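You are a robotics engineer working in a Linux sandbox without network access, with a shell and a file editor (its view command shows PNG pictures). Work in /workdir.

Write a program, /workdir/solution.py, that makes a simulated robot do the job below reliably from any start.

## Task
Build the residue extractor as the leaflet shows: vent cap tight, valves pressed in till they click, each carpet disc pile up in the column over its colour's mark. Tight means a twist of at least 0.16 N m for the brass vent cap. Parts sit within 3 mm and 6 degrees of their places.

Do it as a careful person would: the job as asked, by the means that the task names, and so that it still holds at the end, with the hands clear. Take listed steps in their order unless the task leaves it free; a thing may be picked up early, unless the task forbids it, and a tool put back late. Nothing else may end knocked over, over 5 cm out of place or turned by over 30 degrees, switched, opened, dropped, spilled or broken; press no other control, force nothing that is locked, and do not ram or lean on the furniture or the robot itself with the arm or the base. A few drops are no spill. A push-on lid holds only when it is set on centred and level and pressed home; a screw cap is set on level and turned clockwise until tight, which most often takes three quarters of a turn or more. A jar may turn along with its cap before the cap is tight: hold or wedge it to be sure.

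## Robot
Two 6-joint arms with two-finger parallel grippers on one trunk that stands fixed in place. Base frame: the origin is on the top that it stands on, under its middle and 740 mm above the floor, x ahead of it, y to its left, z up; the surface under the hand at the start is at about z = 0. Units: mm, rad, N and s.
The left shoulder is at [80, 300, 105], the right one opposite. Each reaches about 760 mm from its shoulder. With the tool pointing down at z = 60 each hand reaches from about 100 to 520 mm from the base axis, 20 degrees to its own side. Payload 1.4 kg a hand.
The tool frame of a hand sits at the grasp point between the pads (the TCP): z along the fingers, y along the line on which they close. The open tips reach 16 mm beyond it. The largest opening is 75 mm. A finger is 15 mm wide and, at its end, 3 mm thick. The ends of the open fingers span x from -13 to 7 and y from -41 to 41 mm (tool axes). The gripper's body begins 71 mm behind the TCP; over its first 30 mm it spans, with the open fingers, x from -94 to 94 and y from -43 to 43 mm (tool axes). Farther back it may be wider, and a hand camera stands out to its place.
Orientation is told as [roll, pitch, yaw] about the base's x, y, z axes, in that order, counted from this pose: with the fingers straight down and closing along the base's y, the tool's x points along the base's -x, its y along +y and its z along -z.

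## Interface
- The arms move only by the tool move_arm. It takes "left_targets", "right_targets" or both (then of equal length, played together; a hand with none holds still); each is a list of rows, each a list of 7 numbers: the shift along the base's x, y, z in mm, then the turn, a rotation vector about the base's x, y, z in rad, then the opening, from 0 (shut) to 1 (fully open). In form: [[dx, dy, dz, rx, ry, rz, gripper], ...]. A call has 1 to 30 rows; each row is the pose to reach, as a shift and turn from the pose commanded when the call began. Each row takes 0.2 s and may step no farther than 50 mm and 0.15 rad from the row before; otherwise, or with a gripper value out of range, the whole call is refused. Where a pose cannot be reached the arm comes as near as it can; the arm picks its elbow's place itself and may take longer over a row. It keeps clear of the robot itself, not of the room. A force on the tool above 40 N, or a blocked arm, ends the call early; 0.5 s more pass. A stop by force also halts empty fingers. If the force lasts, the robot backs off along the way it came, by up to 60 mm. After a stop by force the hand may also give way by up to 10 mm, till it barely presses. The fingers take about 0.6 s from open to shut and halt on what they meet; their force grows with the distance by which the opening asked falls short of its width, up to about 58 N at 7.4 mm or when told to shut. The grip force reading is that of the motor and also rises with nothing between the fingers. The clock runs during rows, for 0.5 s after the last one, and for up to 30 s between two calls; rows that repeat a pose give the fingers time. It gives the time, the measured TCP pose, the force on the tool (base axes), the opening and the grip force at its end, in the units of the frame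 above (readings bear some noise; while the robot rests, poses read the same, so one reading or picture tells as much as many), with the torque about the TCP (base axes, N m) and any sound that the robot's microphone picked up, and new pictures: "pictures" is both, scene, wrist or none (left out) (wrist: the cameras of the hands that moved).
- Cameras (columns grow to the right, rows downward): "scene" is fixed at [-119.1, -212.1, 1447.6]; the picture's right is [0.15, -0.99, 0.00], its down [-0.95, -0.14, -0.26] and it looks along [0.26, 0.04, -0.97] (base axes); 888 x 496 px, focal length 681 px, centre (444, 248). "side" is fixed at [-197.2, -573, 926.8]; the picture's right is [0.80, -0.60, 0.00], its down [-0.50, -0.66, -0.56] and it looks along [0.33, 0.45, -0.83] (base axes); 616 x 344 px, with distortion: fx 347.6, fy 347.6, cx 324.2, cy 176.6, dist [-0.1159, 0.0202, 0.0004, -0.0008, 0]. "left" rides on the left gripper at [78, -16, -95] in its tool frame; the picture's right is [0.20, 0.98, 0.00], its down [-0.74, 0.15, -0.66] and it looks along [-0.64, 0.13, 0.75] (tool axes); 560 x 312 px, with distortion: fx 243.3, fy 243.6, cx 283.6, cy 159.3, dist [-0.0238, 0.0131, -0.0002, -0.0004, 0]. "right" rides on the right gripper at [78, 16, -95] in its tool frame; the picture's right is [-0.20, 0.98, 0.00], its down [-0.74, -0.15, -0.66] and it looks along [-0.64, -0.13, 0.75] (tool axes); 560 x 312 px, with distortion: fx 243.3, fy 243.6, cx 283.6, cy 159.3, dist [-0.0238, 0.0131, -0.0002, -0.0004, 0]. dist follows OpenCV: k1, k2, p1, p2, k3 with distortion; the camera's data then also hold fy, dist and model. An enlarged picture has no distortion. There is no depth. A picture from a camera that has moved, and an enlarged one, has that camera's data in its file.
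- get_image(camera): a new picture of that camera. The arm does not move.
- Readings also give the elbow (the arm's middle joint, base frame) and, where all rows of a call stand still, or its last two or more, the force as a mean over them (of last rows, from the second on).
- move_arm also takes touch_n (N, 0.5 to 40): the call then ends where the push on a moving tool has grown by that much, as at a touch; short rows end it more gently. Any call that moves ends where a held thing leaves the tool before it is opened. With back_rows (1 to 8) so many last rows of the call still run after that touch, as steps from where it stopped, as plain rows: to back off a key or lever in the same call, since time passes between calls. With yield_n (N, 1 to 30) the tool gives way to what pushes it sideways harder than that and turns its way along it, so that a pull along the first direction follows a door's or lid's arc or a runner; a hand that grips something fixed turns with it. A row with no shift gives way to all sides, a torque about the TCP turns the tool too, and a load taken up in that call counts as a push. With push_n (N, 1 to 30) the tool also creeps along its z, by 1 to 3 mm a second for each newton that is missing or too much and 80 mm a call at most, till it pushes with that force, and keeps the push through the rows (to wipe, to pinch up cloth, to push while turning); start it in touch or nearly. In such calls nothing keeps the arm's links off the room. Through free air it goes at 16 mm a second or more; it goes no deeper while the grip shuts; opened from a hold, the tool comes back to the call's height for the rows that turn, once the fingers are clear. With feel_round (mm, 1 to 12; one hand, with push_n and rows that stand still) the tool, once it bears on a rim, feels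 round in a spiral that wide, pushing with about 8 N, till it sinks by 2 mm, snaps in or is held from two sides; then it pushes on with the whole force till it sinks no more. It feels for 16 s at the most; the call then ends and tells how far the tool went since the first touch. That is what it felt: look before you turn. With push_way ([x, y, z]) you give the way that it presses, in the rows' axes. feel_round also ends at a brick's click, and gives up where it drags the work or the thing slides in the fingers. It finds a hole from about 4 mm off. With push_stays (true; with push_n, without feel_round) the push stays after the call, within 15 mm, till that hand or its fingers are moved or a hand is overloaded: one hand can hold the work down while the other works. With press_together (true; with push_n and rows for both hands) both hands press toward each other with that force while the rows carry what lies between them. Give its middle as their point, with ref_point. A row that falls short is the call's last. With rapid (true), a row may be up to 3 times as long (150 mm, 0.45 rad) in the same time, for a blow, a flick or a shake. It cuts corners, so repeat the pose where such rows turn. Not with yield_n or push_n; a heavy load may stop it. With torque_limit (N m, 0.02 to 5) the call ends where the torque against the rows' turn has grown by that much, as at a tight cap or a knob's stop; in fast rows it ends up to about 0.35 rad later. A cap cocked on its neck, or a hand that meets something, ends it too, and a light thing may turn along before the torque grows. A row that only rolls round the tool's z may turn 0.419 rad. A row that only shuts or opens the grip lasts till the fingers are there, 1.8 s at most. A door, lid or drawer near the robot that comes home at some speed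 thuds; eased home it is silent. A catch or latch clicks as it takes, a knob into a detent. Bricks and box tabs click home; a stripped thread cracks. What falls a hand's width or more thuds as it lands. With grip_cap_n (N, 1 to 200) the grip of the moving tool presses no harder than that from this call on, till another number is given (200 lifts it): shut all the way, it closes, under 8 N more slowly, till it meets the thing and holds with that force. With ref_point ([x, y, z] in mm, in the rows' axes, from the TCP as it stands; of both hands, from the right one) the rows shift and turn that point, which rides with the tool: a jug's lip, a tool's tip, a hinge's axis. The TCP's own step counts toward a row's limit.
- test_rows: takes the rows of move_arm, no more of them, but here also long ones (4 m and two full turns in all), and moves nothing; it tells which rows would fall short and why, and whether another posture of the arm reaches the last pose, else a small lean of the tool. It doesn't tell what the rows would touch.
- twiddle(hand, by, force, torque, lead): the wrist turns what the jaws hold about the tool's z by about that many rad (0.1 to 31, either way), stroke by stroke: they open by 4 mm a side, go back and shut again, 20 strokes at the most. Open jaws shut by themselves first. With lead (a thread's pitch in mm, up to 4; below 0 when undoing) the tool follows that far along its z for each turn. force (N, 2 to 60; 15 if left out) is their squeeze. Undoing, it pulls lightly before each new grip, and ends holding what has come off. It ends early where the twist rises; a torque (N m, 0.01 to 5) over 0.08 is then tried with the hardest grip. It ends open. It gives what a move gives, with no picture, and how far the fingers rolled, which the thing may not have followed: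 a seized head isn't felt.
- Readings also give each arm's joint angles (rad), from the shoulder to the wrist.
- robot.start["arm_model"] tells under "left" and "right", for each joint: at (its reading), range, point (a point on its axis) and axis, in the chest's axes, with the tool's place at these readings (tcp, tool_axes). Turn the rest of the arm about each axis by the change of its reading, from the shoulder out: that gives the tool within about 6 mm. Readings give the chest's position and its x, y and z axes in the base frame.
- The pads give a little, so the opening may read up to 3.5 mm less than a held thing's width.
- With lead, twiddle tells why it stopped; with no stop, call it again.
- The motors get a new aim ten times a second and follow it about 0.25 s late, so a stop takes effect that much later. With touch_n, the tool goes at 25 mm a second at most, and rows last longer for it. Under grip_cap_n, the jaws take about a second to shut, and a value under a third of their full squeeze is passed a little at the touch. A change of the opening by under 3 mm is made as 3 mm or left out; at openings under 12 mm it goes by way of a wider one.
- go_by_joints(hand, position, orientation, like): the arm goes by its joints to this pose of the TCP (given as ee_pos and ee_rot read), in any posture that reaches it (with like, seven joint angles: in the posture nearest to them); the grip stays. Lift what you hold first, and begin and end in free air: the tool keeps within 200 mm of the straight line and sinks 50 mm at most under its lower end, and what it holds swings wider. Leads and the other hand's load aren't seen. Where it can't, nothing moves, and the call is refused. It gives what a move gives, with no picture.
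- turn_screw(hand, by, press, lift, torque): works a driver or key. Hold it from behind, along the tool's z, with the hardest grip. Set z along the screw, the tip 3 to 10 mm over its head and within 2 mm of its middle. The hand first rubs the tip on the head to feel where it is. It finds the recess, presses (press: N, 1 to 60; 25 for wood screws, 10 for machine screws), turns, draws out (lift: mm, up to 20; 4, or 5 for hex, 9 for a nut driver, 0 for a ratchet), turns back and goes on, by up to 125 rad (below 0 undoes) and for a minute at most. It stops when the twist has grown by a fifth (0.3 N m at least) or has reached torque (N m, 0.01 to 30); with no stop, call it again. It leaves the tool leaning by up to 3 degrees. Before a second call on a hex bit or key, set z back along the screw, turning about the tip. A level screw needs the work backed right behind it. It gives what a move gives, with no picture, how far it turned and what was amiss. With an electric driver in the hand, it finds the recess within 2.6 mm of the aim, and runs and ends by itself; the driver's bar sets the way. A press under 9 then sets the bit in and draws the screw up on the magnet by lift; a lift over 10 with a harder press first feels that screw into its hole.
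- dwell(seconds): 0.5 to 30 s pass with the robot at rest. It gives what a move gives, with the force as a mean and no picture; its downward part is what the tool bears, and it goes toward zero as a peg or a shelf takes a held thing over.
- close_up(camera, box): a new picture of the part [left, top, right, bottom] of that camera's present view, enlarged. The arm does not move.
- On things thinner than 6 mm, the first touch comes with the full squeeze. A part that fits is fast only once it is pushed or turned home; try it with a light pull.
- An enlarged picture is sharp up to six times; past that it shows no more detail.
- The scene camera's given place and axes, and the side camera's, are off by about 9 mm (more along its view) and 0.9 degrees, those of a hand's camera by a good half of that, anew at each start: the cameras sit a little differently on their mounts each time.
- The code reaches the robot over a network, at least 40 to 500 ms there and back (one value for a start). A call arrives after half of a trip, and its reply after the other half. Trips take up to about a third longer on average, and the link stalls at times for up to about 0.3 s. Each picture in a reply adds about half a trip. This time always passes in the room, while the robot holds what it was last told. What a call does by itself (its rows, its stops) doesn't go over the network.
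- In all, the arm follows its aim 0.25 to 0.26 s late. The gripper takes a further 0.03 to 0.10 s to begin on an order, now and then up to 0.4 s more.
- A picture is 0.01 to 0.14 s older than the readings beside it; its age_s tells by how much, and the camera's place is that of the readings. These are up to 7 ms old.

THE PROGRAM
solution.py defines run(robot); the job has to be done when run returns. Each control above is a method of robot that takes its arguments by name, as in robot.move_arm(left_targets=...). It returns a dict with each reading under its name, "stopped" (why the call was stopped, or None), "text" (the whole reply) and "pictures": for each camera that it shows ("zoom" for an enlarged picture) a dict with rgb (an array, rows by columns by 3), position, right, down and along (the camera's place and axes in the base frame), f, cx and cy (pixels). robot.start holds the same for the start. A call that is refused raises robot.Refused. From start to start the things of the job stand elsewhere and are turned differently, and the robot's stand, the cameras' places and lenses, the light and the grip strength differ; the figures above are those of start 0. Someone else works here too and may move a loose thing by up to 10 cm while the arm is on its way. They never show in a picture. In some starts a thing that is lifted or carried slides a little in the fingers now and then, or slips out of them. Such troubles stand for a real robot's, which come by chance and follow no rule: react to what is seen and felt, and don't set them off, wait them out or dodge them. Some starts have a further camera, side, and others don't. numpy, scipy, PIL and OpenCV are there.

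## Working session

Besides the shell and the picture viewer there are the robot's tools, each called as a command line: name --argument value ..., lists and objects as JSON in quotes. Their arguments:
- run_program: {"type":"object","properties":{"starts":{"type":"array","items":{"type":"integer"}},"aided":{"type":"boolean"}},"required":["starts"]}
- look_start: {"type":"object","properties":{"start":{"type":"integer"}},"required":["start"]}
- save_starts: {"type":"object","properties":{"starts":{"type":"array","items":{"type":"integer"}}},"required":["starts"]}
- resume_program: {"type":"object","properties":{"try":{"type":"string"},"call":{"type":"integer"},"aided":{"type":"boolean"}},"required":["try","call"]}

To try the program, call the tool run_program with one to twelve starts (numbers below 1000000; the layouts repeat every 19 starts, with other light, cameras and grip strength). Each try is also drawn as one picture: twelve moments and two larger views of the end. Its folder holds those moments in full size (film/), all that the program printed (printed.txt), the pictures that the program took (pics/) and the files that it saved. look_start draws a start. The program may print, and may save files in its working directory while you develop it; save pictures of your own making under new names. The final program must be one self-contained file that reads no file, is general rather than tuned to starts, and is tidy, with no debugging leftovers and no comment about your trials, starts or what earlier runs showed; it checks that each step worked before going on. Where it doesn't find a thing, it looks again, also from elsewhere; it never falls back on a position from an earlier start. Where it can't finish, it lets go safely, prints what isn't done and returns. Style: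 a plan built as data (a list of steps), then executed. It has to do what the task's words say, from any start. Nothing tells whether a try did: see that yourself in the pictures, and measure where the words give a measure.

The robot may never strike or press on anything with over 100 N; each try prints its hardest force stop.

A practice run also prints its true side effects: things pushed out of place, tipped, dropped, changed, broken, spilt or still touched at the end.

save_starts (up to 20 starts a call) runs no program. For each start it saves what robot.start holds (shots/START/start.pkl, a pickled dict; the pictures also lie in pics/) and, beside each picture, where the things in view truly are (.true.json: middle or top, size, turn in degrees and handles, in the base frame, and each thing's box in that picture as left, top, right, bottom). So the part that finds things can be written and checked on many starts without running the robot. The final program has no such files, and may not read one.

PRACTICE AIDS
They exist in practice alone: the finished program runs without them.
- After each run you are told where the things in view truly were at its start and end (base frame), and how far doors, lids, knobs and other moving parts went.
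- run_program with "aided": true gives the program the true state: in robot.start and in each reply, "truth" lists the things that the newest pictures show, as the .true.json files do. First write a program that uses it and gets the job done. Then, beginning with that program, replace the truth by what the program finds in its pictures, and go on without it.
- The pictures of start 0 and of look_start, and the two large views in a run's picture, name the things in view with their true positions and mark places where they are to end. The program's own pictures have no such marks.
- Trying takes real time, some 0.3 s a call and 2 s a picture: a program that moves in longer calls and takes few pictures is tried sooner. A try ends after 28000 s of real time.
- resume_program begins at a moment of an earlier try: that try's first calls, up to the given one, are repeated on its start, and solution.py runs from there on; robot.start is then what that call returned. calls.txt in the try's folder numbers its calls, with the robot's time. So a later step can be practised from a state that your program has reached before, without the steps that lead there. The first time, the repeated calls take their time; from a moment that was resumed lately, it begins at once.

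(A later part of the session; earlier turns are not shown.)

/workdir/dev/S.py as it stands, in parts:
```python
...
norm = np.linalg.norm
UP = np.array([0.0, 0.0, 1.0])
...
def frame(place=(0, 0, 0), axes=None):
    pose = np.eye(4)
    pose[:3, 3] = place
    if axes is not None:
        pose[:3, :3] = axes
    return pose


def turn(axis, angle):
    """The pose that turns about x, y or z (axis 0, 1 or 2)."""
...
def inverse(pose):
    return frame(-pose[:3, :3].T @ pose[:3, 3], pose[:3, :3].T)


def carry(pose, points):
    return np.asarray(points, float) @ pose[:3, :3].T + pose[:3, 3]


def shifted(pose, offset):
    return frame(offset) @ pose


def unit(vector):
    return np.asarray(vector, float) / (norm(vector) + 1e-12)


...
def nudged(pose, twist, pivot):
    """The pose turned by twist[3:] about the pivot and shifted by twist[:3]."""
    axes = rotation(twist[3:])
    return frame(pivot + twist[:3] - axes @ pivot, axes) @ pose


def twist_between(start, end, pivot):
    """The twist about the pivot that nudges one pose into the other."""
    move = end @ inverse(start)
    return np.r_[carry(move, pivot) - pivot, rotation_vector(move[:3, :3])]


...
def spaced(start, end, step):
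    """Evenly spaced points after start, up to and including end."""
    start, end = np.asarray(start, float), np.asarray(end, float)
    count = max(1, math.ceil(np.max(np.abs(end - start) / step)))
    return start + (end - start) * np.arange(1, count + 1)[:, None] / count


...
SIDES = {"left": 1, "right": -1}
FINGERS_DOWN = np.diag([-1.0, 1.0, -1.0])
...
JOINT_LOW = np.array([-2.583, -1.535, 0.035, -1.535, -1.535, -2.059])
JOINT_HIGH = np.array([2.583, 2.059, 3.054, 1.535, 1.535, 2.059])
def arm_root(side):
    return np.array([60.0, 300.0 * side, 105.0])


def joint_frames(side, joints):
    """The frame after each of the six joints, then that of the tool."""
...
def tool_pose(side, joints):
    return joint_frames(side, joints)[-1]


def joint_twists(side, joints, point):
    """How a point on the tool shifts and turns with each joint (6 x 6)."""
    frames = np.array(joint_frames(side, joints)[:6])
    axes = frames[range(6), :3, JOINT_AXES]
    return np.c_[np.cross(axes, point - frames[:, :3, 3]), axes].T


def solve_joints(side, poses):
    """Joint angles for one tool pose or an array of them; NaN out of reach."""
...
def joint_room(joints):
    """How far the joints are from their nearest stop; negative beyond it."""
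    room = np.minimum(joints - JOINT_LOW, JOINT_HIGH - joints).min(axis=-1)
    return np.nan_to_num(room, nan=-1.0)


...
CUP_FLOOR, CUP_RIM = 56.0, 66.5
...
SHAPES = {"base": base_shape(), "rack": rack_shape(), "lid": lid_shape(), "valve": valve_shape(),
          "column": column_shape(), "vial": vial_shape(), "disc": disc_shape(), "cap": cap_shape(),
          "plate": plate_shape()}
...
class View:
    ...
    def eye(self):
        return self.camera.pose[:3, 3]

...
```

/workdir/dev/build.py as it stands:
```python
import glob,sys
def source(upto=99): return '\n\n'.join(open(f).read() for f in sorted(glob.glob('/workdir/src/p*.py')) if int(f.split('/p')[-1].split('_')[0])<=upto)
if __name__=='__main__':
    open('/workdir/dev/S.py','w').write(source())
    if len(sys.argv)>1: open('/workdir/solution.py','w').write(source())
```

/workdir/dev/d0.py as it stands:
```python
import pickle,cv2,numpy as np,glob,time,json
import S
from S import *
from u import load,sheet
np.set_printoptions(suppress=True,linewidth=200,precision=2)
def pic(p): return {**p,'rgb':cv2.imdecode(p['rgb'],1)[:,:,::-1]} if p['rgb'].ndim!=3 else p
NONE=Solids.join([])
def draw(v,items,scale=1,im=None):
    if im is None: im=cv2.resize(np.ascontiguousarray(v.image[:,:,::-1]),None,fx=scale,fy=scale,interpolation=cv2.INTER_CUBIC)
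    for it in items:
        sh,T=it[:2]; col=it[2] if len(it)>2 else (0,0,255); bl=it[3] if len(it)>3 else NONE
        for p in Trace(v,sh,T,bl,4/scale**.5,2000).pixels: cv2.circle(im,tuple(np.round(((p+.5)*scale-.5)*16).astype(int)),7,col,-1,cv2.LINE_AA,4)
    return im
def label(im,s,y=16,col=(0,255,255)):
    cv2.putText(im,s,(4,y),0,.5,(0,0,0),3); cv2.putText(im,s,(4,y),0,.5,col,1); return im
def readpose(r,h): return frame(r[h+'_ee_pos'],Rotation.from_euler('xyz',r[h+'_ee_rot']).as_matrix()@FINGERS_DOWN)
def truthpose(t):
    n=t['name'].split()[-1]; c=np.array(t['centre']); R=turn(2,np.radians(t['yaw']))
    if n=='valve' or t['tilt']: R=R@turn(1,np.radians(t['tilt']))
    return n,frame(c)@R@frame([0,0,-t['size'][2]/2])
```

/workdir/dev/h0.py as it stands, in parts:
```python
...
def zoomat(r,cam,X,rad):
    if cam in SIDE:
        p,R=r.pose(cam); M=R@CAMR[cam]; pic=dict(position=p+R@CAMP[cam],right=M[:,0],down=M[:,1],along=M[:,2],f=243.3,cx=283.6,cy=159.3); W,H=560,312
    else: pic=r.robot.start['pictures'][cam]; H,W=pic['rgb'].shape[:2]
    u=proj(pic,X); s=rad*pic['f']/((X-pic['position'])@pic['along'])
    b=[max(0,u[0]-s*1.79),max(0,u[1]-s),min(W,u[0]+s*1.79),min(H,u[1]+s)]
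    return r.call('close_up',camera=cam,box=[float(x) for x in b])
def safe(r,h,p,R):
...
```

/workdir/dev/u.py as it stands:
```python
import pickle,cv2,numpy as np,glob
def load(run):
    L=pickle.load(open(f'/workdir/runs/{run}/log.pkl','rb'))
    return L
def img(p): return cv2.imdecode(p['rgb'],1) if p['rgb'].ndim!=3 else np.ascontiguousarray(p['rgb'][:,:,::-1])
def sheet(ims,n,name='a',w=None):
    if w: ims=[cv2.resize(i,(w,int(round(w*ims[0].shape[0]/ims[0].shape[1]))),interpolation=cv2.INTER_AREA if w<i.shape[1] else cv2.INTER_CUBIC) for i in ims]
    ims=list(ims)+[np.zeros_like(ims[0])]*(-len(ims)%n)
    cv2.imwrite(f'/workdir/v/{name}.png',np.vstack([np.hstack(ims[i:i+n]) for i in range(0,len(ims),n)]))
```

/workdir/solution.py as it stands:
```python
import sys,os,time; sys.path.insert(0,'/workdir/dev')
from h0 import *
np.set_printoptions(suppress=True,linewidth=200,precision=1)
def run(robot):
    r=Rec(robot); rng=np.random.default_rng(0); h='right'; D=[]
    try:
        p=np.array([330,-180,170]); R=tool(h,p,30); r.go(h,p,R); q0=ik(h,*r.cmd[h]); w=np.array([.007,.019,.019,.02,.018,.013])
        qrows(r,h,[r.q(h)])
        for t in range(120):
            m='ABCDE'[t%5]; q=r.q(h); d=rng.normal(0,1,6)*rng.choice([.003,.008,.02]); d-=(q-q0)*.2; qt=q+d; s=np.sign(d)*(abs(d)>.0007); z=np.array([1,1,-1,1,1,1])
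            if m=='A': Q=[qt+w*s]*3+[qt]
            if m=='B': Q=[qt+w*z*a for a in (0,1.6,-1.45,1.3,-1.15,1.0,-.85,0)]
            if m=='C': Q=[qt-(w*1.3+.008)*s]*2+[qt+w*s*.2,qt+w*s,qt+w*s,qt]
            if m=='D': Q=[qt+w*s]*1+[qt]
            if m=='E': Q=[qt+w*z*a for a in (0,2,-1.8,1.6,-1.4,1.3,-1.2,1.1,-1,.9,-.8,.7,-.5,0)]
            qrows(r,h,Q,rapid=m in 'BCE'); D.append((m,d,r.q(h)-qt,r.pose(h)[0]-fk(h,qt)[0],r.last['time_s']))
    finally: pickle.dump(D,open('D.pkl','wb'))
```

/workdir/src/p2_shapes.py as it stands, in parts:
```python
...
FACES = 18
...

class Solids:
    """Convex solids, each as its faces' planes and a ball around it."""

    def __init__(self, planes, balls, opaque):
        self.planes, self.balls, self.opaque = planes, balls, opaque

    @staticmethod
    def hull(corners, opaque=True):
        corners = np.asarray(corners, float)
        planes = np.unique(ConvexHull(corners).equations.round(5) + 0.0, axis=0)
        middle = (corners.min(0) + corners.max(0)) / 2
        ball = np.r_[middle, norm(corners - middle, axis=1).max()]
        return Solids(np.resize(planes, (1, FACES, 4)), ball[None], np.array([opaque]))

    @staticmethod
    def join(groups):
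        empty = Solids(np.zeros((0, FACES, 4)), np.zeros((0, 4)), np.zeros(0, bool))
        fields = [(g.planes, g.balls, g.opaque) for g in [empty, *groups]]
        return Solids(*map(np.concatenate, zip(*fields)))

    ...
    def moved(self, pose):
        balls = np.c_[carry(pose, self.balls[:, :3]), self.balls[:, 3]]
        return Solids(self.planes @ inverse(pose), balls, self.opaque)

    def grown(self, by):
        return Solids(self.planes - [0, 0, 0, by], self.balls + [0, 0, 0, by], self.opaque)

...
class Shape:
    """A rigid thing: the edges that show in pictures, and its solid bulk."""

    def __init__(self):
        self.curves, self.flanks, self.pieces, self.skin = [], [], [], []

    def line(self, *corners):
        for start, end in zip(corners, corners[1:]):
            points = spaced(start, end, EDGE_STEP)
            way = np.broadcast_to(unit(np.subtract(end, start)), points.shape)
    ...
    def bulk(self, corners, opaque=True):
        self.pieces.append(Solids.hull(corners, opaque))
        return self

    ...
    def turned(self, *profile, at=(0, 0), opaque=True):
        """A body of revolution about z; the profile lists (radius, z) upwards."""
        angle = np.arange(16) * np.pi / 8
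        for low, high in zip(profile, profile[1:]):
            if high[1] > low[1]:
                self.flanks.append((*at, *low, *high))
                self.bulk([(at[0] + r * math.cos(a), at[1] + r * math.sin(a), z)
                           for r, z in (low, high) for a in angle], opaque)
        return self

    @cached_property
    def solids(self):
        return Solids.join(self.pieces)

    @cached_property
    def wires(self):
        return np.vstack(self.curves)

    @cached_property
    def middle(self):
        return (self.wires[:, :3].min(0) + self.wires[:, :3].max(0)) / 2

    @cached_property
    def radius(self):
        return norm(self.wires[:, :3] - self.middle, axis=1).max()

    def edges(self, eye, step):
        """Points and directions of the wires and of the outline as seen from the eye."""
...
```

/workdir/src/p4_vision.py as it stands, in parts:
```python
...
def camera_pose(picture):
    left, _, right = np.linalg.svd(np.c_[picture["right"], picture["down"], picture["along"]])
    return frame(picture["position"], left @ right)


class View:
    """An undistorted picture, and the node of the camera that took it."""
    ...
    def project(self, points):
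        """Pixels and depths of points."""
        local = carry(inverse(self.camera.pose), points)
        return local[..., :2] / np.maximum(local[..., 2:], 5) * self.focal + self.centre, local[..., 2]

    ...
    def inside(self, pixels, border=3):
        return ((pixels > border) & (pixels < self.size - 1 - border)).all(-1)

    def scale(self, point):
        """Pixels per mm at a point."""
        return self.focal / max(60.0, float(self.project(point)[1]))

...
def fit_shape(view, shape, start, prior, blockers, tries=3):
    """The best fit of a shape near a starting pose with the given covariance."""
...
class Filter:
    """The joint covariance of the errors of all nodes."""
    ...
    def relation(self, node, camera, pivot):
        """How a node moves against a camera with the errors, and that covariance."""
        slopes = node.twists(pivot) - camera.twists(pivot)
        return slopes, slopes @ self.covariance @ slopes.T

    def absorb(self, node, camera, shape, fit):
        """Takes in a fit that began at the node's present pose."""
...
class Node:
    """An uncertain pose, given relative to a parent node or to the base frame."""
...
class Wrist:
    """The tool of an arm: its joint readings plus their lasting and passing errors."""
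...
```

```bash
cd /workdir/src
python - <<'E'
s=open('p2_shapes.py').read()
s=s.replace('''    def hull(corners, opaque=True):
        corners = np.asarray(corners, float)
        planes = np.unique(ConvexHull(corners).equations.round(5) + 0.0, axis=0)
''','''    def hull(corners, opaque=True):
        corners = np.asarray(corners, float)
        normals = np.unique(ConvexHull(corners).equations[:, :3].round(4) + 0.0, axis=0)
        bevels = [unit(a + b) for a, b in itertools.combinations(normals, 2) if abs(a @ b) < 0.8]
        normals = np.vstack([normals, *bevels])[:FACES]
        planes = np.c_[normals, -(corners @ normals.T).max(0)]
''').replace("self.curves, self.flanks, self.pieces, self.skin = [], [], [], []","self.curves, self.flanks, self.pieces = [], [], []")
s=s.replace('''    @cached_property
    def middle(self):''','''    @cached_property
    def balls(self):
        """Points spread over the outside, for keeping clear when it is carried."""
        points = np.vstack([self.edges(np.array(eye), 2.0)[0] for eye in ((1e4, 0, 0), (0, 1e4, 0))])
        cells = np.unique(np.floor(points / (3 + self.radius / 12)), axis=0, return_index=True)[1]
        return np.c_[points[cells], np.full(len(cells), 0.5)]

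    @cached_property
    def middle(self):''')
s=s.replace('''        balls = np.c_[carry(pose, self.balls[:, :3]), self.balls[:, 3]]
        return Solids(self.planes @ inverse(pose), balls, self.opaque)''','''        return Solids(self.planes @ inverse(pose), carry_balls(pose, self.balls), self.opaque)''')
s=s.replace('''class Solids:''','''def carry_balls(pose, balls):
    return np.c_[carry(pose, balls[:, :3]), balls[:, 3]]


class Solids:''')
open('p2_shapes.py','w').write(s)
E
cat > p5_body.py <<'E'
# ------------------------------------------------------- the robot's own body

FULL_OPENING = 75.0
FINGER_TIP, FINGER_FRONT = 15.5, 7.5
CAMERA_PLACE = np.array([78.0, -16.0, -95.0])


def finger_back(z):
    return np.interp(z, (-60, -50, -40, -20, 0, FINGER_TIP), (-96, -90, -66, -42, -20, -5))


def finger_thickness(z):
    return np.interp(z, (-60, -42, -12, FINGER_TIP), (27, 20, 7.7, 2.8))


@lru_cache(maxsize=64)
def finger_shape(opening):
    """The fingers as the hand's own camera sees them, in the tool frame."""
    tip, outer, knee = (7, 0.1, 15.5), (7.7, 2.8, 16.1), (7.8, 7.7, -12.2)
    heel, waist = (-5.2, 0.1, 15.2), [(7.8, 1.4, -12.2), (-28, 0.7, -12.2), (-28, 5, -12.2)]
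    root = list(itertools.product((8, -70), (3, 28), (-62,)))
    shape = Shape().box((-98, 12), (-43, 43), (-86, -61))
    for sign in (-1, 1):
        def placed(*corners):
            return (np.array(corners) + [0, opening / 2, 0]) * [1, sign, 1]
        shape.line(*placed((8.1, 19.7, -41.8), knee, outer, tip, heel, (-35.1, 0.8, -20.8)))
        shape.bulk(placed(tip, outer, knee, heel, (-5.2, 2.8, 15.2), *waist))
        shape.bulk(placed(knee, *waist, *root))
    return shape


@lru_cache(maxsize=64)
def finger_balls(opening):
    balls = []
    for z in (14, 11, 7.5, 3.5, -1, -6, -12, -19, -28, -38, -50):
        radius = finger_thickness(z) / 2
        back, front = finger_back(z) + radius, FINGER_FRONT - radius
        for x in (back, *spaced([back], [front], 2 * radius + 1)[:, 0]):
            balls += [(x, sign * (opening / 2 + radius), z, radius) for sign in (-1, 1)]
    return np.array(balls)


@lru_cache(maxsize=2)
def palm_balls(side):
    rail = [(x, y, -73, 16) for x in (-85, -64, -43, -22, -1) for y in (-31, -10, 10, 31)]
    motor = [(-44, 0, -105, 34), (-44, 0, -135, 34), (-86, 0, -98, 18), (-44, 0, -166, 40)]
    stalk = [(x, -side * x / 5, -121, 14) for x in (-5, 15, 35, 55)]
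    return np.array(rail + motor + stalk + [(84, -17 * side, -108, 22)], float)


def link_balls(frames):
    """Balls along the upper arm (first five) and the forearm."""
    upper = [(0, 0, z, 42) for z in np.linspace(50, 264, 5)]
    fore = [(-60, 0, z, 38) for z in np.linspace(30, 245, 6)]
    return np.vstack([carry_balls(frames[1], np.array(upper)), carry_balls(frames[2], np.array(fore))])


def arm_balls(side, joints, opening):
    frames = joint_frames(side, joints)
    hand = np.vstack([palm_balls(side), finger_balls(round(opening))[-24:]])
    return np.vstack([link_balls(frames), carry_balls(frames[-1], hand)])


def ball_gap(one, other):
    apart = norm(one[:, None, :3] - other[:, :3], axis=2)
    return float((apart - one[:, 3:] - other[:, 3]).min())


def stand_shape():
    """The camera post and the feet of the arms."""
    shape = Shape().turned((47, 0), (47, 22), (30, 22), (30, 900))
    for side in SIDES.values():
        x, y, _ = arm_root(side)
        shape.box((x - 37, x + 37), (y - 101, y + 101), (0, 12))
        shape.turned((48, 0), (48, 75), (58, 75), (58, 145), at=(x, y))
    return shape


STAND = stand_shape().solids
E
cat > p7_hand.py <<'E'
# ------------------------------------------------------------ driving an arm

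class Trouble(Exception):
    """A step that did not go as it should."""


class Hand:
    """One arm with its gripper and camera.

    The joints stick and trail their aim. So the aim leads each joint by its
    friction band while it moves, and returns to the band's middle at rest.
    """

    BAND = np.array([0.009, 0.018, 0.019, 0.02, 0.019, 0.014])
    SCATTER = np.array([2.5, 4.0, 3.5, 2.2, 2.0, 2.0]) / 1000
    STIFFNESS = np.array([80.0, 80.0, 80.0, 10.0, 10.0, 10.0]) * 1000

    def __init__(self, cell, name):
        self.cell, self.name, self.side = cell, name, SIDES[name]
        start = cell.robot.start
        self.wrist = Wrist(cell.filter, self.side, self.read_joints(start))
        self.camera = Node(cell.filter, camera_pose(start["pictures"][name]),
                           [4.5] * 3 + [0.005] * 3, self.wrist, (0, 0, 0))
        self.lens = View(start["pictures"][name], self.camera)
        self.leads = np.array([-self.BAND, self.BAND])
        self.aim, self.load, self.squeeze = None, None, None
        self.read(start)
        self.grip = self.opening

    def read_joints(self, reply):
        """Joint angles, from their coarse readings sharpened by the tool's pose."""
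        a, b, _, c, d, e, f = reply[self.name + "_joint angles"]
        joints = np.array([-self.side * a, b, c, d, -self.side * (e - np.pi / 2), -self.side * f])
        axes = Rotation.from_euler("xyz", reply[self.name + "_ee_rot"]).as_matrix() @ FINGERS_DOWN
        told, pose = frame(reply[self.name + "_ee_pos"], axes), tool_pose(self.side, joints)
        weights = np.repeat([0.006, 1.0], 3)
        slopes = joint_twists(self.side, joints, pose[:3, 3]) * weights[:, None]
        miss = twist_between(pose, told, pose[:3, 3]) * weights
        return joints + np.linalg.solve(slopes.T @ slopes + np.eye(6), slopes.T @ miss)

    def read(self, reply):
        self.wrist.read(self.read_joints(reply))
        self.opening = float(reply[self.name + "_opening"])

    @property
    def pose(self):
        return self.wrist.pose

    @property
    def joints(self):
        return self.wrist.joints + self.wrist.error

    @property
    def rest_aim(self):
        return self.wrist.joints + self.leads.mean(0)

    def take_aim(self):
        """Tells the arm to stay where it is, after which its aim is known."""
        self.aim = self.rest_aim
        pose = tool_pose(self.side, self.aim)
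        angles = Rotation.from_matrix(pose[:3, :3] @ FINGERS_DOWN).as_euler("xyz")
        self.cell.call("go_by_joints", hand=self.name, position=pose[:3, 3].tolist(),
                       orientation=angles.tolist())

    def send(self, aims, **options):
        """Runs through the joint aims, a row each, split where a row is too long."""
        if self.aim is None:
            self.take_aim()
        stops, last = [], tool_pose(self.side, self.aim)
        for start, end in zip([self.aim, *aims], aims):
            for count in itertools.count(1):
                part = [start + (end - start) * (i + 1) / count for i in range(count)]
                poses = [tool_pose(self.side, aim) for aim in part]
                steps = np.array([twist_between(a, b, a[:3, 3]) for a, b in zip([last, *poses], poses)])
                if norm(steps[:, :3], axis=1).max() < 48 and norm(steps[:, 3:], axis=1).max() < 0.145:
                    break
            stops, last = stops + list(zip(part, poses)), poses[-1]
        if self.squeeze:
            options["grip_cap_n"] = self.squeeze
        for first in range(0, len(stops), 30):
            batch, origin = stops[first:first + 30], tool_pose(self.side, self.aim)
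            rows = [[*twist_between(origin, pose, origin[:3, 3]).tolist(), min(1.0, self.grip / FULL_OPENING)]
                    for _, pose in batch]
            reply = self.cell.call("move_arm", **{self.name + "_targets": rows}, **options)
            self.aim = batch[-1][0]
            if reply["stopped"]:
                self.aim = None
                raise Trouble(f"the {self.name} arm was stopped: {reply['stopped']}")
        return reply

    def glide(self, path, hold=3, free=True):
        """Follows true joint angles and comes to rest at the last of them."""
        path = np.array(path) - self.wrist.error
        aims, way, last = [], np.zeros(6), self.wrist.joints
        for joints in path:
            moving = np.abs(joints - last) > 0.0008
            way, last = np.where(moving, np.sign(joints - last), way), np.where(moving, joints, last)
            aims.append(joints + self.leads.mean(0) + way * (self.leads[1] - self.leads[0]) / 2)
        reply = self.send(aims + [aims[-1]] * (hold - 1) + [path[-1] + self.leads.mean(0)])
        if free and hold >= 3:
            miss = np.clip(self.wrist.joints - path[-1], -0.008, 0.008)
            self.leads -= 0.45 * miss * np.array([way < 0, way > 0])
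            self.leads = np.clip(self.leads, self.BAND * [[-1.9], [0.2]], self.BAND * [[-0.2], [1.9]])
        return reply

    def line(self, target, step=8.0):
        """Joint angles along the straight line to a tool pose."""
        start = self.pose
        twists = spaced(np.zeros(6), twist_between(start, target, start[:3, 3]), [step] * 3 + [step / 120] * 3)
        path = solve_joints(self.side, np.array([nudged(start, twist, start[:3, 3]) for twist in twists]))
        if joint_room(path).min() < 0:
            raise Trouble(f"the {self.name} arm cannot keep to a straight line")
        return path

    def small_step(self, point, twist, tolerances):
        """The joint change for a small twist about a point; it moves as few joints
        as it can, since each one that comes unstuck lands a little off."""
        slopes = joint_twists(self.side, self.joints, point) / np.array(tolerances)[:, None]
        wanted, best = twist / tolerances, (math.inf, None)
        for used in map(np.array, itertools.product((0, 1), repeat=6)):
            part = slopes * used
            change = np.linalg.solve(part.T @ part + np.eye(6) * 30, part.T @ wanted)
            cost = np.sum((part @ change - wanted) ** 2) + np.sum((part * self.SCATTER) ** 2)
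            best = min(best, (cost + 30 * change @ change, change), key=lambda item: item[0])
        return best[1]

    def set_fingers(self, opening, squeeze=None):
        self.grip, self.squeeze = opening, squeeze or self.squeeze
        if self.aim is None:
            self.take_aim()
        return self.send([self.aim] * 2)
E
cat > p8_planner.py <<'E'
# ---------------------------------------------------------------- planning

class Space:
    """What one arm has to keep clear of."""

    def __init__(self, cell, hand, without=()):
        self.side = hand.side
        self.solids = Solids.join([STAND] + [thing.solids for thing in cell.things
                                             if thing not in without and thing is not hand.load])
        other = cell.other(hand)
        self.other = arm_balls(other.side, other.joints, other.opening)

    def clearance(self, joints, opening, load=None, limit=25.0, floor=True):
        """Room around the arm, with a load given as balls in the tool frame."""
        frames = joint_frames(self.side, joints)
        fingers = carry_balls(frames[-1], finger_balls(round(opening)))
        palm, links = carry_balls(frames[-1], palm_balls(self.side)), link_balls(frames)
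        groups = [fingers, palm, links[4:]] + ([] if load is None else [carry_balls(frames[-1], load)])
        room = min(limit, ball_gap(np.vstack([palm[::3], links[3:]]), self.other) - 25,
                   ball_gap(palm, links[:5]))
        for balls in groups:
            if floor or balls is palm:
                room = min(room, (balls[:, 2] - balls[:, 3]).min())
            if room > 0:
                room = self.solids.clearance(balls, room)
        return room

    def route(self, start, goal, opening, load=None):
        """Joint waypoints from start to goal, well clear of everything, or None."""
        ends = [(tool_pose(self.side, joints)[:3, 3], self.clearance(joints, opening, load))
                for joints in (start, goal)]

        @lru_cache(maxsize=None)
        def is_clear(a, b, margin):
            for joints in spaced(a, b, (0.03, 0.035, 0.04, 0.06, 0.08, 0.15)):
                place = tool_pose(self.side, joints)[:3, 3]
                need = min(margin, *(room - 2 + 0.15 * norm(place - end) for end, room in ends))
                if joint_room(joints) < 0 or self.clearance(joints, opening, load, margin) < need:
                    return False
            return True

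        def raised(joints):
            yield joints
            for lift in (0.12, 0.25, 0.45, 0.7):
                yield joints - np.eye(6)[1] * lift
                yield np.clip(joints + lift * np.array([0, -1.2, 0.5, 0.2, 0, 0]), JOINT_LOW + 0.1, JOINT_HIGH - 0.1)

        routes = [[start, a, b, goal] for a in raised(start) for b in raised(goal)]
        routes += [[start, a, np.r_[a[0], FOLDED[1:]], np.r_[b[0], FOLDED[1:]], b, goal]
                   for _, a, b, _ in routes]
        routes.sort(key=lambda way: norm(np.diff(way, axis=0) * [1, 1, 1, 0.6, 0.6, 0.4], axis=1).sum())
        for margin in (24.0, 10.0):
            for way in routes:
                legs = [(tuple(a), tuple(b)) for a, b in zip(way, way[1:]) if norm(b - a) > 1e-6]
                if all(is_clear(a, b, margin) for a, b in sorted(legs, key=lambda leg: math.dist(*leg))):
                    return [np.array(b) for _, b in legs]
        return None


FOLDED = np.array([0.0, -0.55, 2.15, 0.9, 0.0, 0.0])


@dataclass(frozen=True)
class Hold:
    """A place on a part where the pads can bear, about an axis along its z."""
    width: float
    span: tuple
    heights: tuple
    leans: range
    depths: tuple = (12.5, 9.0)
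    at: tuple = (0, 0)
    turns: tuple = (0,)
    cost: float = 0.0


ALL_ROUND = tuple(range(0, 360, 15))
HOLDS = {
    "cap": [Hold(27.4, (0, 15), (10,), range(-56, 180, 8))],
    "vial": [Hold(22, (0, 56), (50, 45), range(-56, 100, 8))],
    "valve": [Hold(19, (11, 34), (27, 23), range(-96, 140, 8))],
    "column": [Hold(28.8, (54.6, CUP_RIM), (60.5,), range(-96, 140, 8))],
    "disc": [Hold(19.5, (0, 13), (10, 7), range(-176, 180, 8), (13.5, 11.5))],
    "rack": [Hold(5.6, (30, 61.7), (53,), range(-32, 48, 8), (9.0,), turns=(90,)),
             Hold(26.8, (30, 61.7), (53,), range(-32, 48, 8), (9.0,), cost=0.6)],
    "lid": [Hold(27.6, (13.5, 27.7), (22, 24), range(-32, 48, 8), (12.5, 10.5))],
}


@dataclass
class Grip:
    """The tool's pose in the frame of the part that it holds."""
    pose: np.ndarray
    width: float
    cost: float = 0.0

    @property
    def lean(self):
        return math.atan2(-self.pose[2, 0], -self.pose[2, 2])


def pad_contact(tool, hold):
    """The length of the held axis that lies on the pads, allowing for a miss."""
    heights = np.arange(*hold.span, 0.5)
    x, _, z = carry(inverse(tool), np.c_[np.tile(hold.at, (len(heights), 1)), heights]).T
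    return min(0.5 * np.sum((z + dz < FINGER_TIP) & (z + dz > -8) & (x + dx < FINGER_FRONT)
                            & (x + dx > np.maximum(finger_back(z + dz), -13)))
               for dx, dz in ((1.2, 0), (-1.2, 0), (0, 1.2)))


@lru_cache(maxsize=None)
def grips_of(kind):
    grips, solids = [], SHAPES[kind].solids
    for hold in HOLDS[kind]:
        for height, lean, depth, spin in itertools.product(hold.heights, hold.leans, hold.depths, hold.turns):
            pad = (max(-3, (FINGER_FRONT + finger_back(depth)) / 2), 0, depth)
            tool = (frame((*hold.at, height)) @ turn(2, math.radians(spin)) @ turn(1, -math.radians(lean))
                    @ frame(axes=FINGERS_DOWN) @ inverse(frame(pad)))
            body = np.vstack([finger_balls(round(hold.width + 8)), palm_balls(1), palm_balls(-1)])
            contact = pad_contact(tool, hold)
            if contact >= 3.5 and solids.clearance(carry_balls(tool, body)) > 1:
                grips.append(Grip(tool, hold.width, hold.cost + 0.08 * max(0, 12 - contact)))
    return grips


def symmetries(kind):
    return np.array([turn(2, math.radians(a)) for a in ((0, 180) if kind in ("rack", "lid") else ALL_ROUND)])


def posture_cost(joints):
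    room = joint_room(joints)
    cost = (8 * np.maximum(0, 0.3 - room) ** 2 + 0.25 * joints[..., 4] ** 2 + 0.06 * joints[..., 5] ** 2
            + 2 * np.maximum(0, 0.9 - joints[..., 2]) ** 2)
    return np.where(room > 0.08, cost, math.inf)


@dataclass
class Stance:
    """The tool at a part, the offset from which it comes in, and the fingers' opening."""
    cost: float = math.inf
    pose: np.ndarray = None
    offset: np.ndarray = None
    opening: float = 0.0


class Berth:
    """The ways in which one arm can hold a part at one pose, and come straight off it."""

    def __init__(self, space, kind, pose, grips, rise, gaps, spins=None):
        self.space, self.grips, self.rise, self.gaps = space, grips, rise, gaps
        spins = symmetries(kind) if spins is None else spins
        self.tools = pose @ spins @ np.array([grip.pose for grip in grips])[:, None]
        self.joints = solve_joints(space.side, self.tools)
        above = solve_joints(space.side, shifted(self.tools, UP * rise))
        self.rough = np.maximum(posture_cost(self.joints), posture_cost(above))
        for index, grip in enumerate(grips):
            tips = finger_balls(round(grip.width + 2 * gaps[-1]))[:20]
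            for balls, least in ((tips, 0.8), (palm_balls(space.side), 2.0)):
                lowest = (self.tools[index, :, 2, :3] @ balls[:, :3].T - balls[:, 3]).min(1)
                self.rough[index, lowest + self.tools[index, :, 2, 3] < least] = math.inf
        self.rough[np.abs(above - self.joints).max(-1) > 1.0] = math.inf
        self.found = {}

    def stance(self, index):
        if index not in self.found:
            best = Stance()
            for spin in np.argsort(self.rough[index]):
                if self.rough[index, spin] >= best.cost - 0.15:
                    break
                for rank, gap in enumerate(self.gaps):
                    opening = self.grips[index].width + 2 * gap
                    cost = self.rough[index, spin] + 0.5 * rank + self.crowding(self.tools[index, spin], opening)
                    if cost < best.cost:
                        best = Stance(cost, self.tools[index, spin], UP * self.rise, opening)
                    if best.cost < self.rough[index, spin] + 0.5 * (rank + 1):
                        break
            self.found[index] = best
        return self.found[index]

    def crowding(self, tool, opening):
        room = 9.0
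        for height in (0, *spaced([0], [self.rise], 12)[:, 0]):
            joints = solve_joints(self.space.side, shifted(tool, UP * height))
            room = self.space.clearance(joints, opening, limit=room, floor=False)
            if not room > 0.8:
                return math.inf
        return 3.0 * (1 - room / 9) ** 2


def best_carry(source, target, bound=math.inf):
    """The cheapest grip that suits both berths: cost, grip and the two stances."""
    best = (bound, None, None, None)
    rough = source.rough.min(1) + target.rough.min(1) + [grip.cost for grip in source.grips]
    for index in np.argsort(rough):
        if not rough[index] < best[0] - 0.2:
            break
        grip = source.grips[index]
        cost = grip.cost + target.stance(index).cost
        if cost + source.rough[index].min() < best[0]:
            cost += source.stance(index).cost
            if cost < best[0]:
                best = (cost, grip, source.stance(index), target.stance(index))
    return best
E
cat > p9_cell.py <<'E'
# -------------------------------------------------------------- the work cell

LEAST_SUPPORT = {"vial": 0.35, "base": 0.4}


class Thing(Node):
    """A part or a fixture on the table."""

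    def __init__(self, estimator, kind, pose, sigmas, colour=None):
        self.kind, self.shape, self.colour = kind, SHAPES[kind], colour
        super().__init__(estimator, pose, sigmas, None, self.shape.middle)

    @property
    def solids(self):
        return self.shape.solids.moved(self.pose)


class Cell:
    """The robot, its cameras and what is known of the things around it."""

    def __init__(self, robot):
        self.robot, self.filter, self.things = robot, Filter(), []
        self.hands = [Hand(self, name) for name in SIDES]
        self.lenses = {}
        for name, picture in robot.start["pictures"].items():
            if name not in SIDES:
                camera = Node(self.filter, camera_pose(picture), [7, 7, 10] + [0.012] * 3)
                self.lenses[name] = View(picture, camera)

    def other(self, hand):
        return self.hands[1 - self.hands.index(hand)]

    def call(self, name, **arguments):
        try:
            reply = getattr(self.robot, name)(**arguments)
        except self.robot.Refused as refusal:
            raise Trouble(f"{name} was refused: {refusal}") from None
        for hand in self.hands:
            if hand.name + "_ee_pos" in reply:
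                hand.read(reply)
        return reply

    def zoom(self, name, lens, points, margin=0.0, most=5.0):
        """A picture enlarged to hold the points and a margin (mm) around them."""
        pixels = np.clip(lens.project(points)[0], 0, lens.size)
        pad = margin * lens.scale(np.mean(points, 0))
        share = np.clip(((np.ptp(pixels, axis=0) + 2 * pad) / lens.size).max(), 1 / most, 1)
        half = lens.size * share / 2
        middle = np.clip((pixels.min(0) + pixels.max(0)) / 2, half, lens.size - half)
        box = np.clip(np.r_[middle - half, middle + half], 0, np.tile(lens.size, 2))
        if share > 0.85:
            return View(self.call("get_image", camera=name)["pictures"][name], lens.camera)
        return View(self.call("close_up", camera=name, box=box.tolist())["pictures"]["zoom"], lens.camera)

    def blockers(self, view, thing):
        """The solids that may stand between a camera and a thing."""
        groups = [STAND] + [other.solids.grown(0.3) for other in self.things if other is not thing]
        for hand in self.hands:
            if hand.camera is view.camera:
                opening = round(max(hand.opening, hand.load_width), 1)
                groups.append(finger_shape(opening).solids.moved(hand.pose).grown(0.7))
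            else:
                groups.append(ball_solids(arm_balls(hand.side, hand.joints, hand.opening)))
        return Solids.join(groups)

    def fit(self, view, thing, loosen=None):
        pivot = thing.centre
        prior = self.filter.relation(thing, view.camera, pivot)[1]
        return fit_shape(view, thing.shape, thing.pose, prior, self.blockers(view, thing))

    def observe(self, view, thing):
        """Fits a thing in a view; a convincing fit is taken into the filter."""
        fit = self.fit(view, thing)
        if fit.support < LEAST_SUPPORT.get(thing.kind, 0.45) or fit.count < 25 or fit.surprise > 45:
            return False
        self.filter.absorb(thing, view.camera, thing.shape, fit)
        return True

    def find_fingers(self, hand, view):
        """Corrects the mount of a hand's camera by where it sees the fingers."""
        shape = finger_shape(round(hand.opening, 1))
        prior = self.filter.relation(hand.wrist, hand.camera, carry(hand.pose, shape.middle))[1]
        fit = fit_shape(view, shape, hand.pose, prior, Solids.join([]))
        if fit.support > 0.6:
            self.filter.absorb(hand.wrist, hand.camera, shape, fit)
        return fit.support > 0.6

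    def travel(self, hand, goal, opening=None):
        """Takes the arm through free air to the given joint angles."""
        load = hand.load and carry_balls(hand.load.local, hand.load.shape.balls)
        width = hand.opening if hand.load else max(hand.opening, opening or 0)
        way = Space(self, hand).route(hand.joints, goal, width, load)
        if way is None:
            raise Trouble(f"no free path for the {hand.name} arm")
        if opening is not None:
            hand.grip = opening
        path = [hand.joints]
        for joints in way:
            path += list(spaced(path[-1], joints, 0.11))
            path.insert(-1, joints + 0.25 * (path[-2] - joints))
        hand.glide(path[1:] or [goal])
E
python - <<'E'
s=open('p5_body.py').read()
s=s.replace('''def stand_shape():''','''def ball_solids(balls):
    """Solids that enclose the balls."""
    planes = np.repeat(Shape().box((-1, 1), (-1, 1), (-1, 1)).solids.planes, len(balls), axis=0)
    planes[..., 3] = -np.einsum("nfi,ni->nf", planes[..., :3], balls[:, :3]) - balls[:, 3:]
    return Solids(planes, balls * [1, 1, 1, 1.25], np.ones(len(balls), bool))


def stand_shape():''')
open('p5_body.py','w').write(s)
s=open('p7_hand.py').read()
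s=s.replace("self.aim, self.load, self.squeeze = None, None, None","self.aim, self.squeeze = None, None\n        self.load, self.load_width = None, 0.0")
open('p7_hand.py','w').write(s)
E
cd ../dev; python build.py; cat >> d0.py <<'E'

class Tap:
    """dev-only robot proxy: logs calls, and draws every fit"""
    def __init__(s,robot):
        s.r=robot; s.start=robot.start; s.Refused=robot.Refused; s.n=0; s.t=0; s.log=[('start',{},s.pack(robot.start))]; s.truth=robot.start.get('truth')
        global TAP; TAP=s; import os; os.makedirs('dbg',exist_ok=True); s.out=open('out.txt','w',buffering=1); s.k=0
    def pack(s,r):
        r=dict(r); r['pictures']={c:{**p,'rgb':cv2.imencode('.png',p['rgb'][:,:,::-1])[1]} for c,p in r.get('pictures',{}).items()}; return r
    def __getattr__(s,m):
        def f(**k):
            r=getattr(s.r,m)(**k); s.n+=1; s.t=r.get('time_s',s.t); s.log.append((m,k,s.pack(r))); s.last=r
            if r.get('truth'): s.truth=r['truth']
            ex=[l for l in r['text'].split('\n') if not l.startswith(('left','right','time_s','chest'))] if m not in('close_up','get_image') else []
            if r['stopped'] or ex: say('  !',m,r['stopped'],ex)
            return r
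        return f
    def dump(s): pickle.dump(s.log,open('log.pkl','wb'))
TAP=None
def say(*a):
    s=' '.join(f'{x:.2f}' if isinstance(x,float) else str(x) for x in a)
    if TAP: print(f'[{TAP.n} {TAP.t:.0f}s]',s,file=TAP.out)
    else: print(s)
_fit=S.Cell.fit
def fit(self,view,thing,*a,**k):
    f=_fit(self,view,thing,*a,**k)
    if not hasattr(view,'dbg'): view.dbg=None; view.lab=0; view.n=TAP.n if TAP else 0
    if f.count and TAP:
        view.dbg=draw(view,[(thing.shape,f.pose,(0,0,255) if f.support>.45 else (255,0,0),self.blockers(view,thing))],1.3,view.dbg); view.lab+=1
        label(view.dbg,f'{view.n} {thing.kind} {f.support:.2f} s{f.surprise:.0f}',16*view.lab); cv2.imwrite(f'dbg/{view.n:04d}.jpg',view.dbg)
    if f.count: say('    fit',thing.kind,f'sup {f.support:.2f} n {f.count} sur {f.surprise:.0f} f {view.focal:.0f}',(f.twist*[1,1,1,57.3,57.3,57.3]).round(1))
    return f
S.Cell.fit=fit
E
cat > t12.py <<'E'
from d0 import *
import d0
L=load('004_start0')
class R: Refused=Exception; start={**L[0][2],'pictures':{c:pic(p) for c,p in L[0][2]['pictures'].items()}}
c=Cell(R); T=json.load(open(glob.glob('../shots/0/pics/*scene.true.json')[0]))['things']
def add(k,p,s): t=Thing(c.filter,k,p,s); c.things.append(t); return t
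add('base',frame([291,-109.5,0])@turn(2,-np.pi/2),[3,3,.1,.001,.001,.02]); add('cap',frame([469,124.6,0]),[3,3,.2,.005,.005,.1]); add('plate',frame([320,157.6,0]),[3,3,.1,.001,.001,.02])
for t in T: add(*truthpose(t),[1,1,.3,.005,.005,.02] if t['tilt']!=27 else [2,2,2,.3,.3,.3])
for h in c.hands: print(c.find_fingers(h,h.lens))
t0=time.time()
for i,(m,k,r,_) in enumerate(L[1:],1):
    for h in c.hands:
        if h.name+'_ee_pos' in r: h.read(r)
    for n,p in r['pictures'].items():
        n=k.get('camera',n)
        if n not in SIDES: continue
        h=c.hands[n=='right']; v=View(pic(p),h.camera); print(i,n)
        for t in sorted(c.things,key=lambda t:-t.shape.radius):
            if v.inside(v.project(t.centre)[0],-100 if t.shape.radius>50 else 10) and v.project(t.centre)[1]>50 and v.scale(t.centre)*t.shape.radius>25: c.observe(v,t)
print(time.time()-t0)
for h in c.hands: print(np.degrees(h.wrist.errors[:6]),h.camera.local[:3,3])
print(c.things[0].pose)
E
python t12.py > /tmp/o.txt; wc -l /tmp/o.txt; grep -v "^[0-9]" /tmp/o.txt | awk 'NR<25 || NR%4==0' | head -60; tail -7 /tmp/o.txt
```

```text
181 /tmp/o.txt
True
True
    fit lid sup 0.65 n 337 sur 6 f 243 [ 3.7  6.3 10.  -0.2 -2.7  1.1]
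    fit vial sup 0.41 n 126 sur 0 f 243 [-0.3  1.  -0.8  0.1 -0.1 -0.2]
    fit vial sup 0.52 n 289 sur 1 f 548 [-0.2  0.2  0.2 -0.1 -0.  -0. ]
    fit lid sup 0.67 n 272 sur 10 f 243 [ 0.9 -6.9  1.8 -1.  -0.6 -0.4]
    fit vial sup 0.39 n 82 sur 5 f 243 [ 0.1 -2.9  1.6 -0.2  0.1  0.3]
    fit vial sup 0.44 n 110 sur 13 f 243 [-1.1 -1.7  0.7  0.2  0.1  0. ]
    fit vial sup 0.56 n 273 sur 16 f 555 [-0.2 -1.2 -0.6  0.  -0.1  0.1]
    fit lid sup 0.65 n 236 sur 42 f 243 [ -6.1 -10.2  -9.   -1.2   0.5  -0.4]
    fit disc sup 0.54 n 209 sur 1 f 1493 [-1.4 -0.1  0.4  0.1  0.1 -0.1]
    fit disc sup 0.52 n 207 sur 0 f 1493 [-0.4  0.  -0.2 -0.1  0.1 -0. ]
    fit disc sup 0.54 n 217 sur 9 f 1197 [-2.7  1.6 -4.2  0.2  0.8  0.1]
    fit lid sup 0.67 n 405 sur 7 f 243 [ 0.4  3.3  2.7  0.3 -0.6  0.1]
    fit disc sup 0.33 n 215 sur 10 f 1088 [ -2.5   2.2  -2.9 -35.7  -1.9 -18.3]
    fit lid sup 0.57 n 397 sur 24 f 243 [-3.4 -3.6 -6.8 -0.9  1.1 -0.1]
    fit rack sup 0.71 n 206 sur 2 f 243 [-2.1 -0.1 -0.5 -0.1 -0.3 -0.2]
    fit disc sup 0.46 n 239 sur 2 f 1170 [-0.4  0.4 -2.7  1.7  7.   0.9]
    fit lid sup 0.64 n 257 sur 7 f 243 [ 1.6  4.1  1.2  0.5 -0.4  0.2]
    fit rack sup 0.77 n 238 sur 1 f 243 [ 0.   0.2 -0.9 -0.2 -0.1  0.1]
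    fit lid sup 0.74 n 421 sur 2 f 424 [-0.2  0.1 -0.1  0.  -0.1 -0. ]
    fit base sup 0.60 n 539 sur 11 f 243 [-4.6  0.3 -2.9 -0.1  0.2  0.4]
    fit plate sup 0.50 n 145 sur 3 f 243 [-3.5  4.1  0.5  0.1 -0.   1. ]
    fit lid sup 0.61 n 269 sur 27 f 243 [-2.6  3.3 -2.4  0.3  0.4 -0.1]
    fit lid sup 0.56 n 321 sur 19 f 243 [ 3.6  2.9  9.5  0.5 -1.2  0.1]
    fit lid sup 0.60 n 282 sur 1 f 243 [-0.1 -0.6  0.1 -0.1 -0.  -0.1]
    fit plate sup 0.53 n 207 sur 7 f 243 [ 1.2 -1.4 -0.9 -0.2  0.  -0.7]
    fit base sup 0.64 n 540 sur 12 f 326 [-0.3  0.2 -0.2 -0.1  0.1  0. ]
    fit base sup 0.62 n 412 sur 15 f 243 [-2.5  4.  -0.9  0.4  0.4  0.1]
    fit base sup 0.66 n 412 sur 11 f 386 [ 0.3 -0.2 -0.4 -0.  -0.1  0. ]
    fit base sup 0.58 n 317 sur 2 f 243 [ 0.5  0.   0.8 -0.1 -0.2  0.1]
    fit vial sup 0.22 n 21 sur 0 f 243 [-0.1 -0.4 -0.1 -0.  -0.   0. ]
    fit base sup 0.72 n 334 sur 14 f 243 [-2.9  3.5  0.7  0.3  0.2  0.5]
    fit vial sup 0.14 n 42 sur 1 f 243 [-0.4  0.1 -0.   0.  -0.1  0. ]
    fit lid sup 0.49 n 19 sur 0 f 243 [ 0.   0.  -0.1  0.   0.  -0. ]
    fit valve sup 0.67 n 256 sur 12 f 1038 [-0.3  1.5 -0.5  0.3  0.   0.4]
    fit column sup 0.64 n 113 sur 21 f 243 [-1.1  1.3  1.2  0.1 -0.   0.1]
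    fit column sup 0.53 n 83 sur 0 f 243 [-0.2 -1.3 -0.4 -0.1  0.1 -0.2]
    fit column sup 0.65 n 87 sur 0 f 243 [-0.1  0.5  0.2  0.2 -0.   0. ]
    fit rack sup 0.72 n 330 sur 1 f 243 [ 1.2  1.  -0.8  0.1  0.1  0.2]
    fit rack sup 0.74 n 241 sur 4 f 243 [ 1.1  0.1  0.2  0.  -0.  -0.2]
    fit rack sup 0.72 n 272 sur 29 f 243 [ 1.8  2.1  1.  -0.   0.  -0.3]
    fit rack sup 0.77 n 276 sur 7 f 243 [-1.  -2.   3.3 -0.2 -0.2 -0.1]
    fit plate sup 0.64 n 393 sur 7 f 243 [-0.8 -1.3 -1.  -0.1  0.2  0. ]
    fit column sup 0.47 n 91 sur 5 f 243 [ 0.6 -0.1 -0.2  0.  -0.   0. ]
    fit column sup 0.62 n 108 sur 5 f 431 [ 0.4 -0.1  0.1 -0.  -0.   0. ]
    fit lid sup 0.74 n 128 sur 0 f 243 [ 0.3  0.1 -0.2  0.   0.   0. ]
    fit column sup 0.65 n 130 sur 1 f 243 [ 0.2 -0.1 -0.  -0.   0.1  0. ]
    fit valve sup 0.73 n 85 sur 2 f 418 [-0.  -0.2  0.1  0.   0.  -0.1]
 [  -1.     -0.01    0.   -109.54]
2.0134551525115967
[-0.26 -0.77  0.64 -1.14  0.29  1.11] [ 73.97  -9.16 -89.94]
[-0.87  1.21 -0.79  2.11 -0.58  1.02] [ 76.29  18.54 -99.63]
[[  -0.01    1.     -0.    287.88]
 [  -1.     -0.01    0.   -109.54]
 [   0.      0.      1.     -0.  ]
 [   0.      0.      0.      1.  ]]
```

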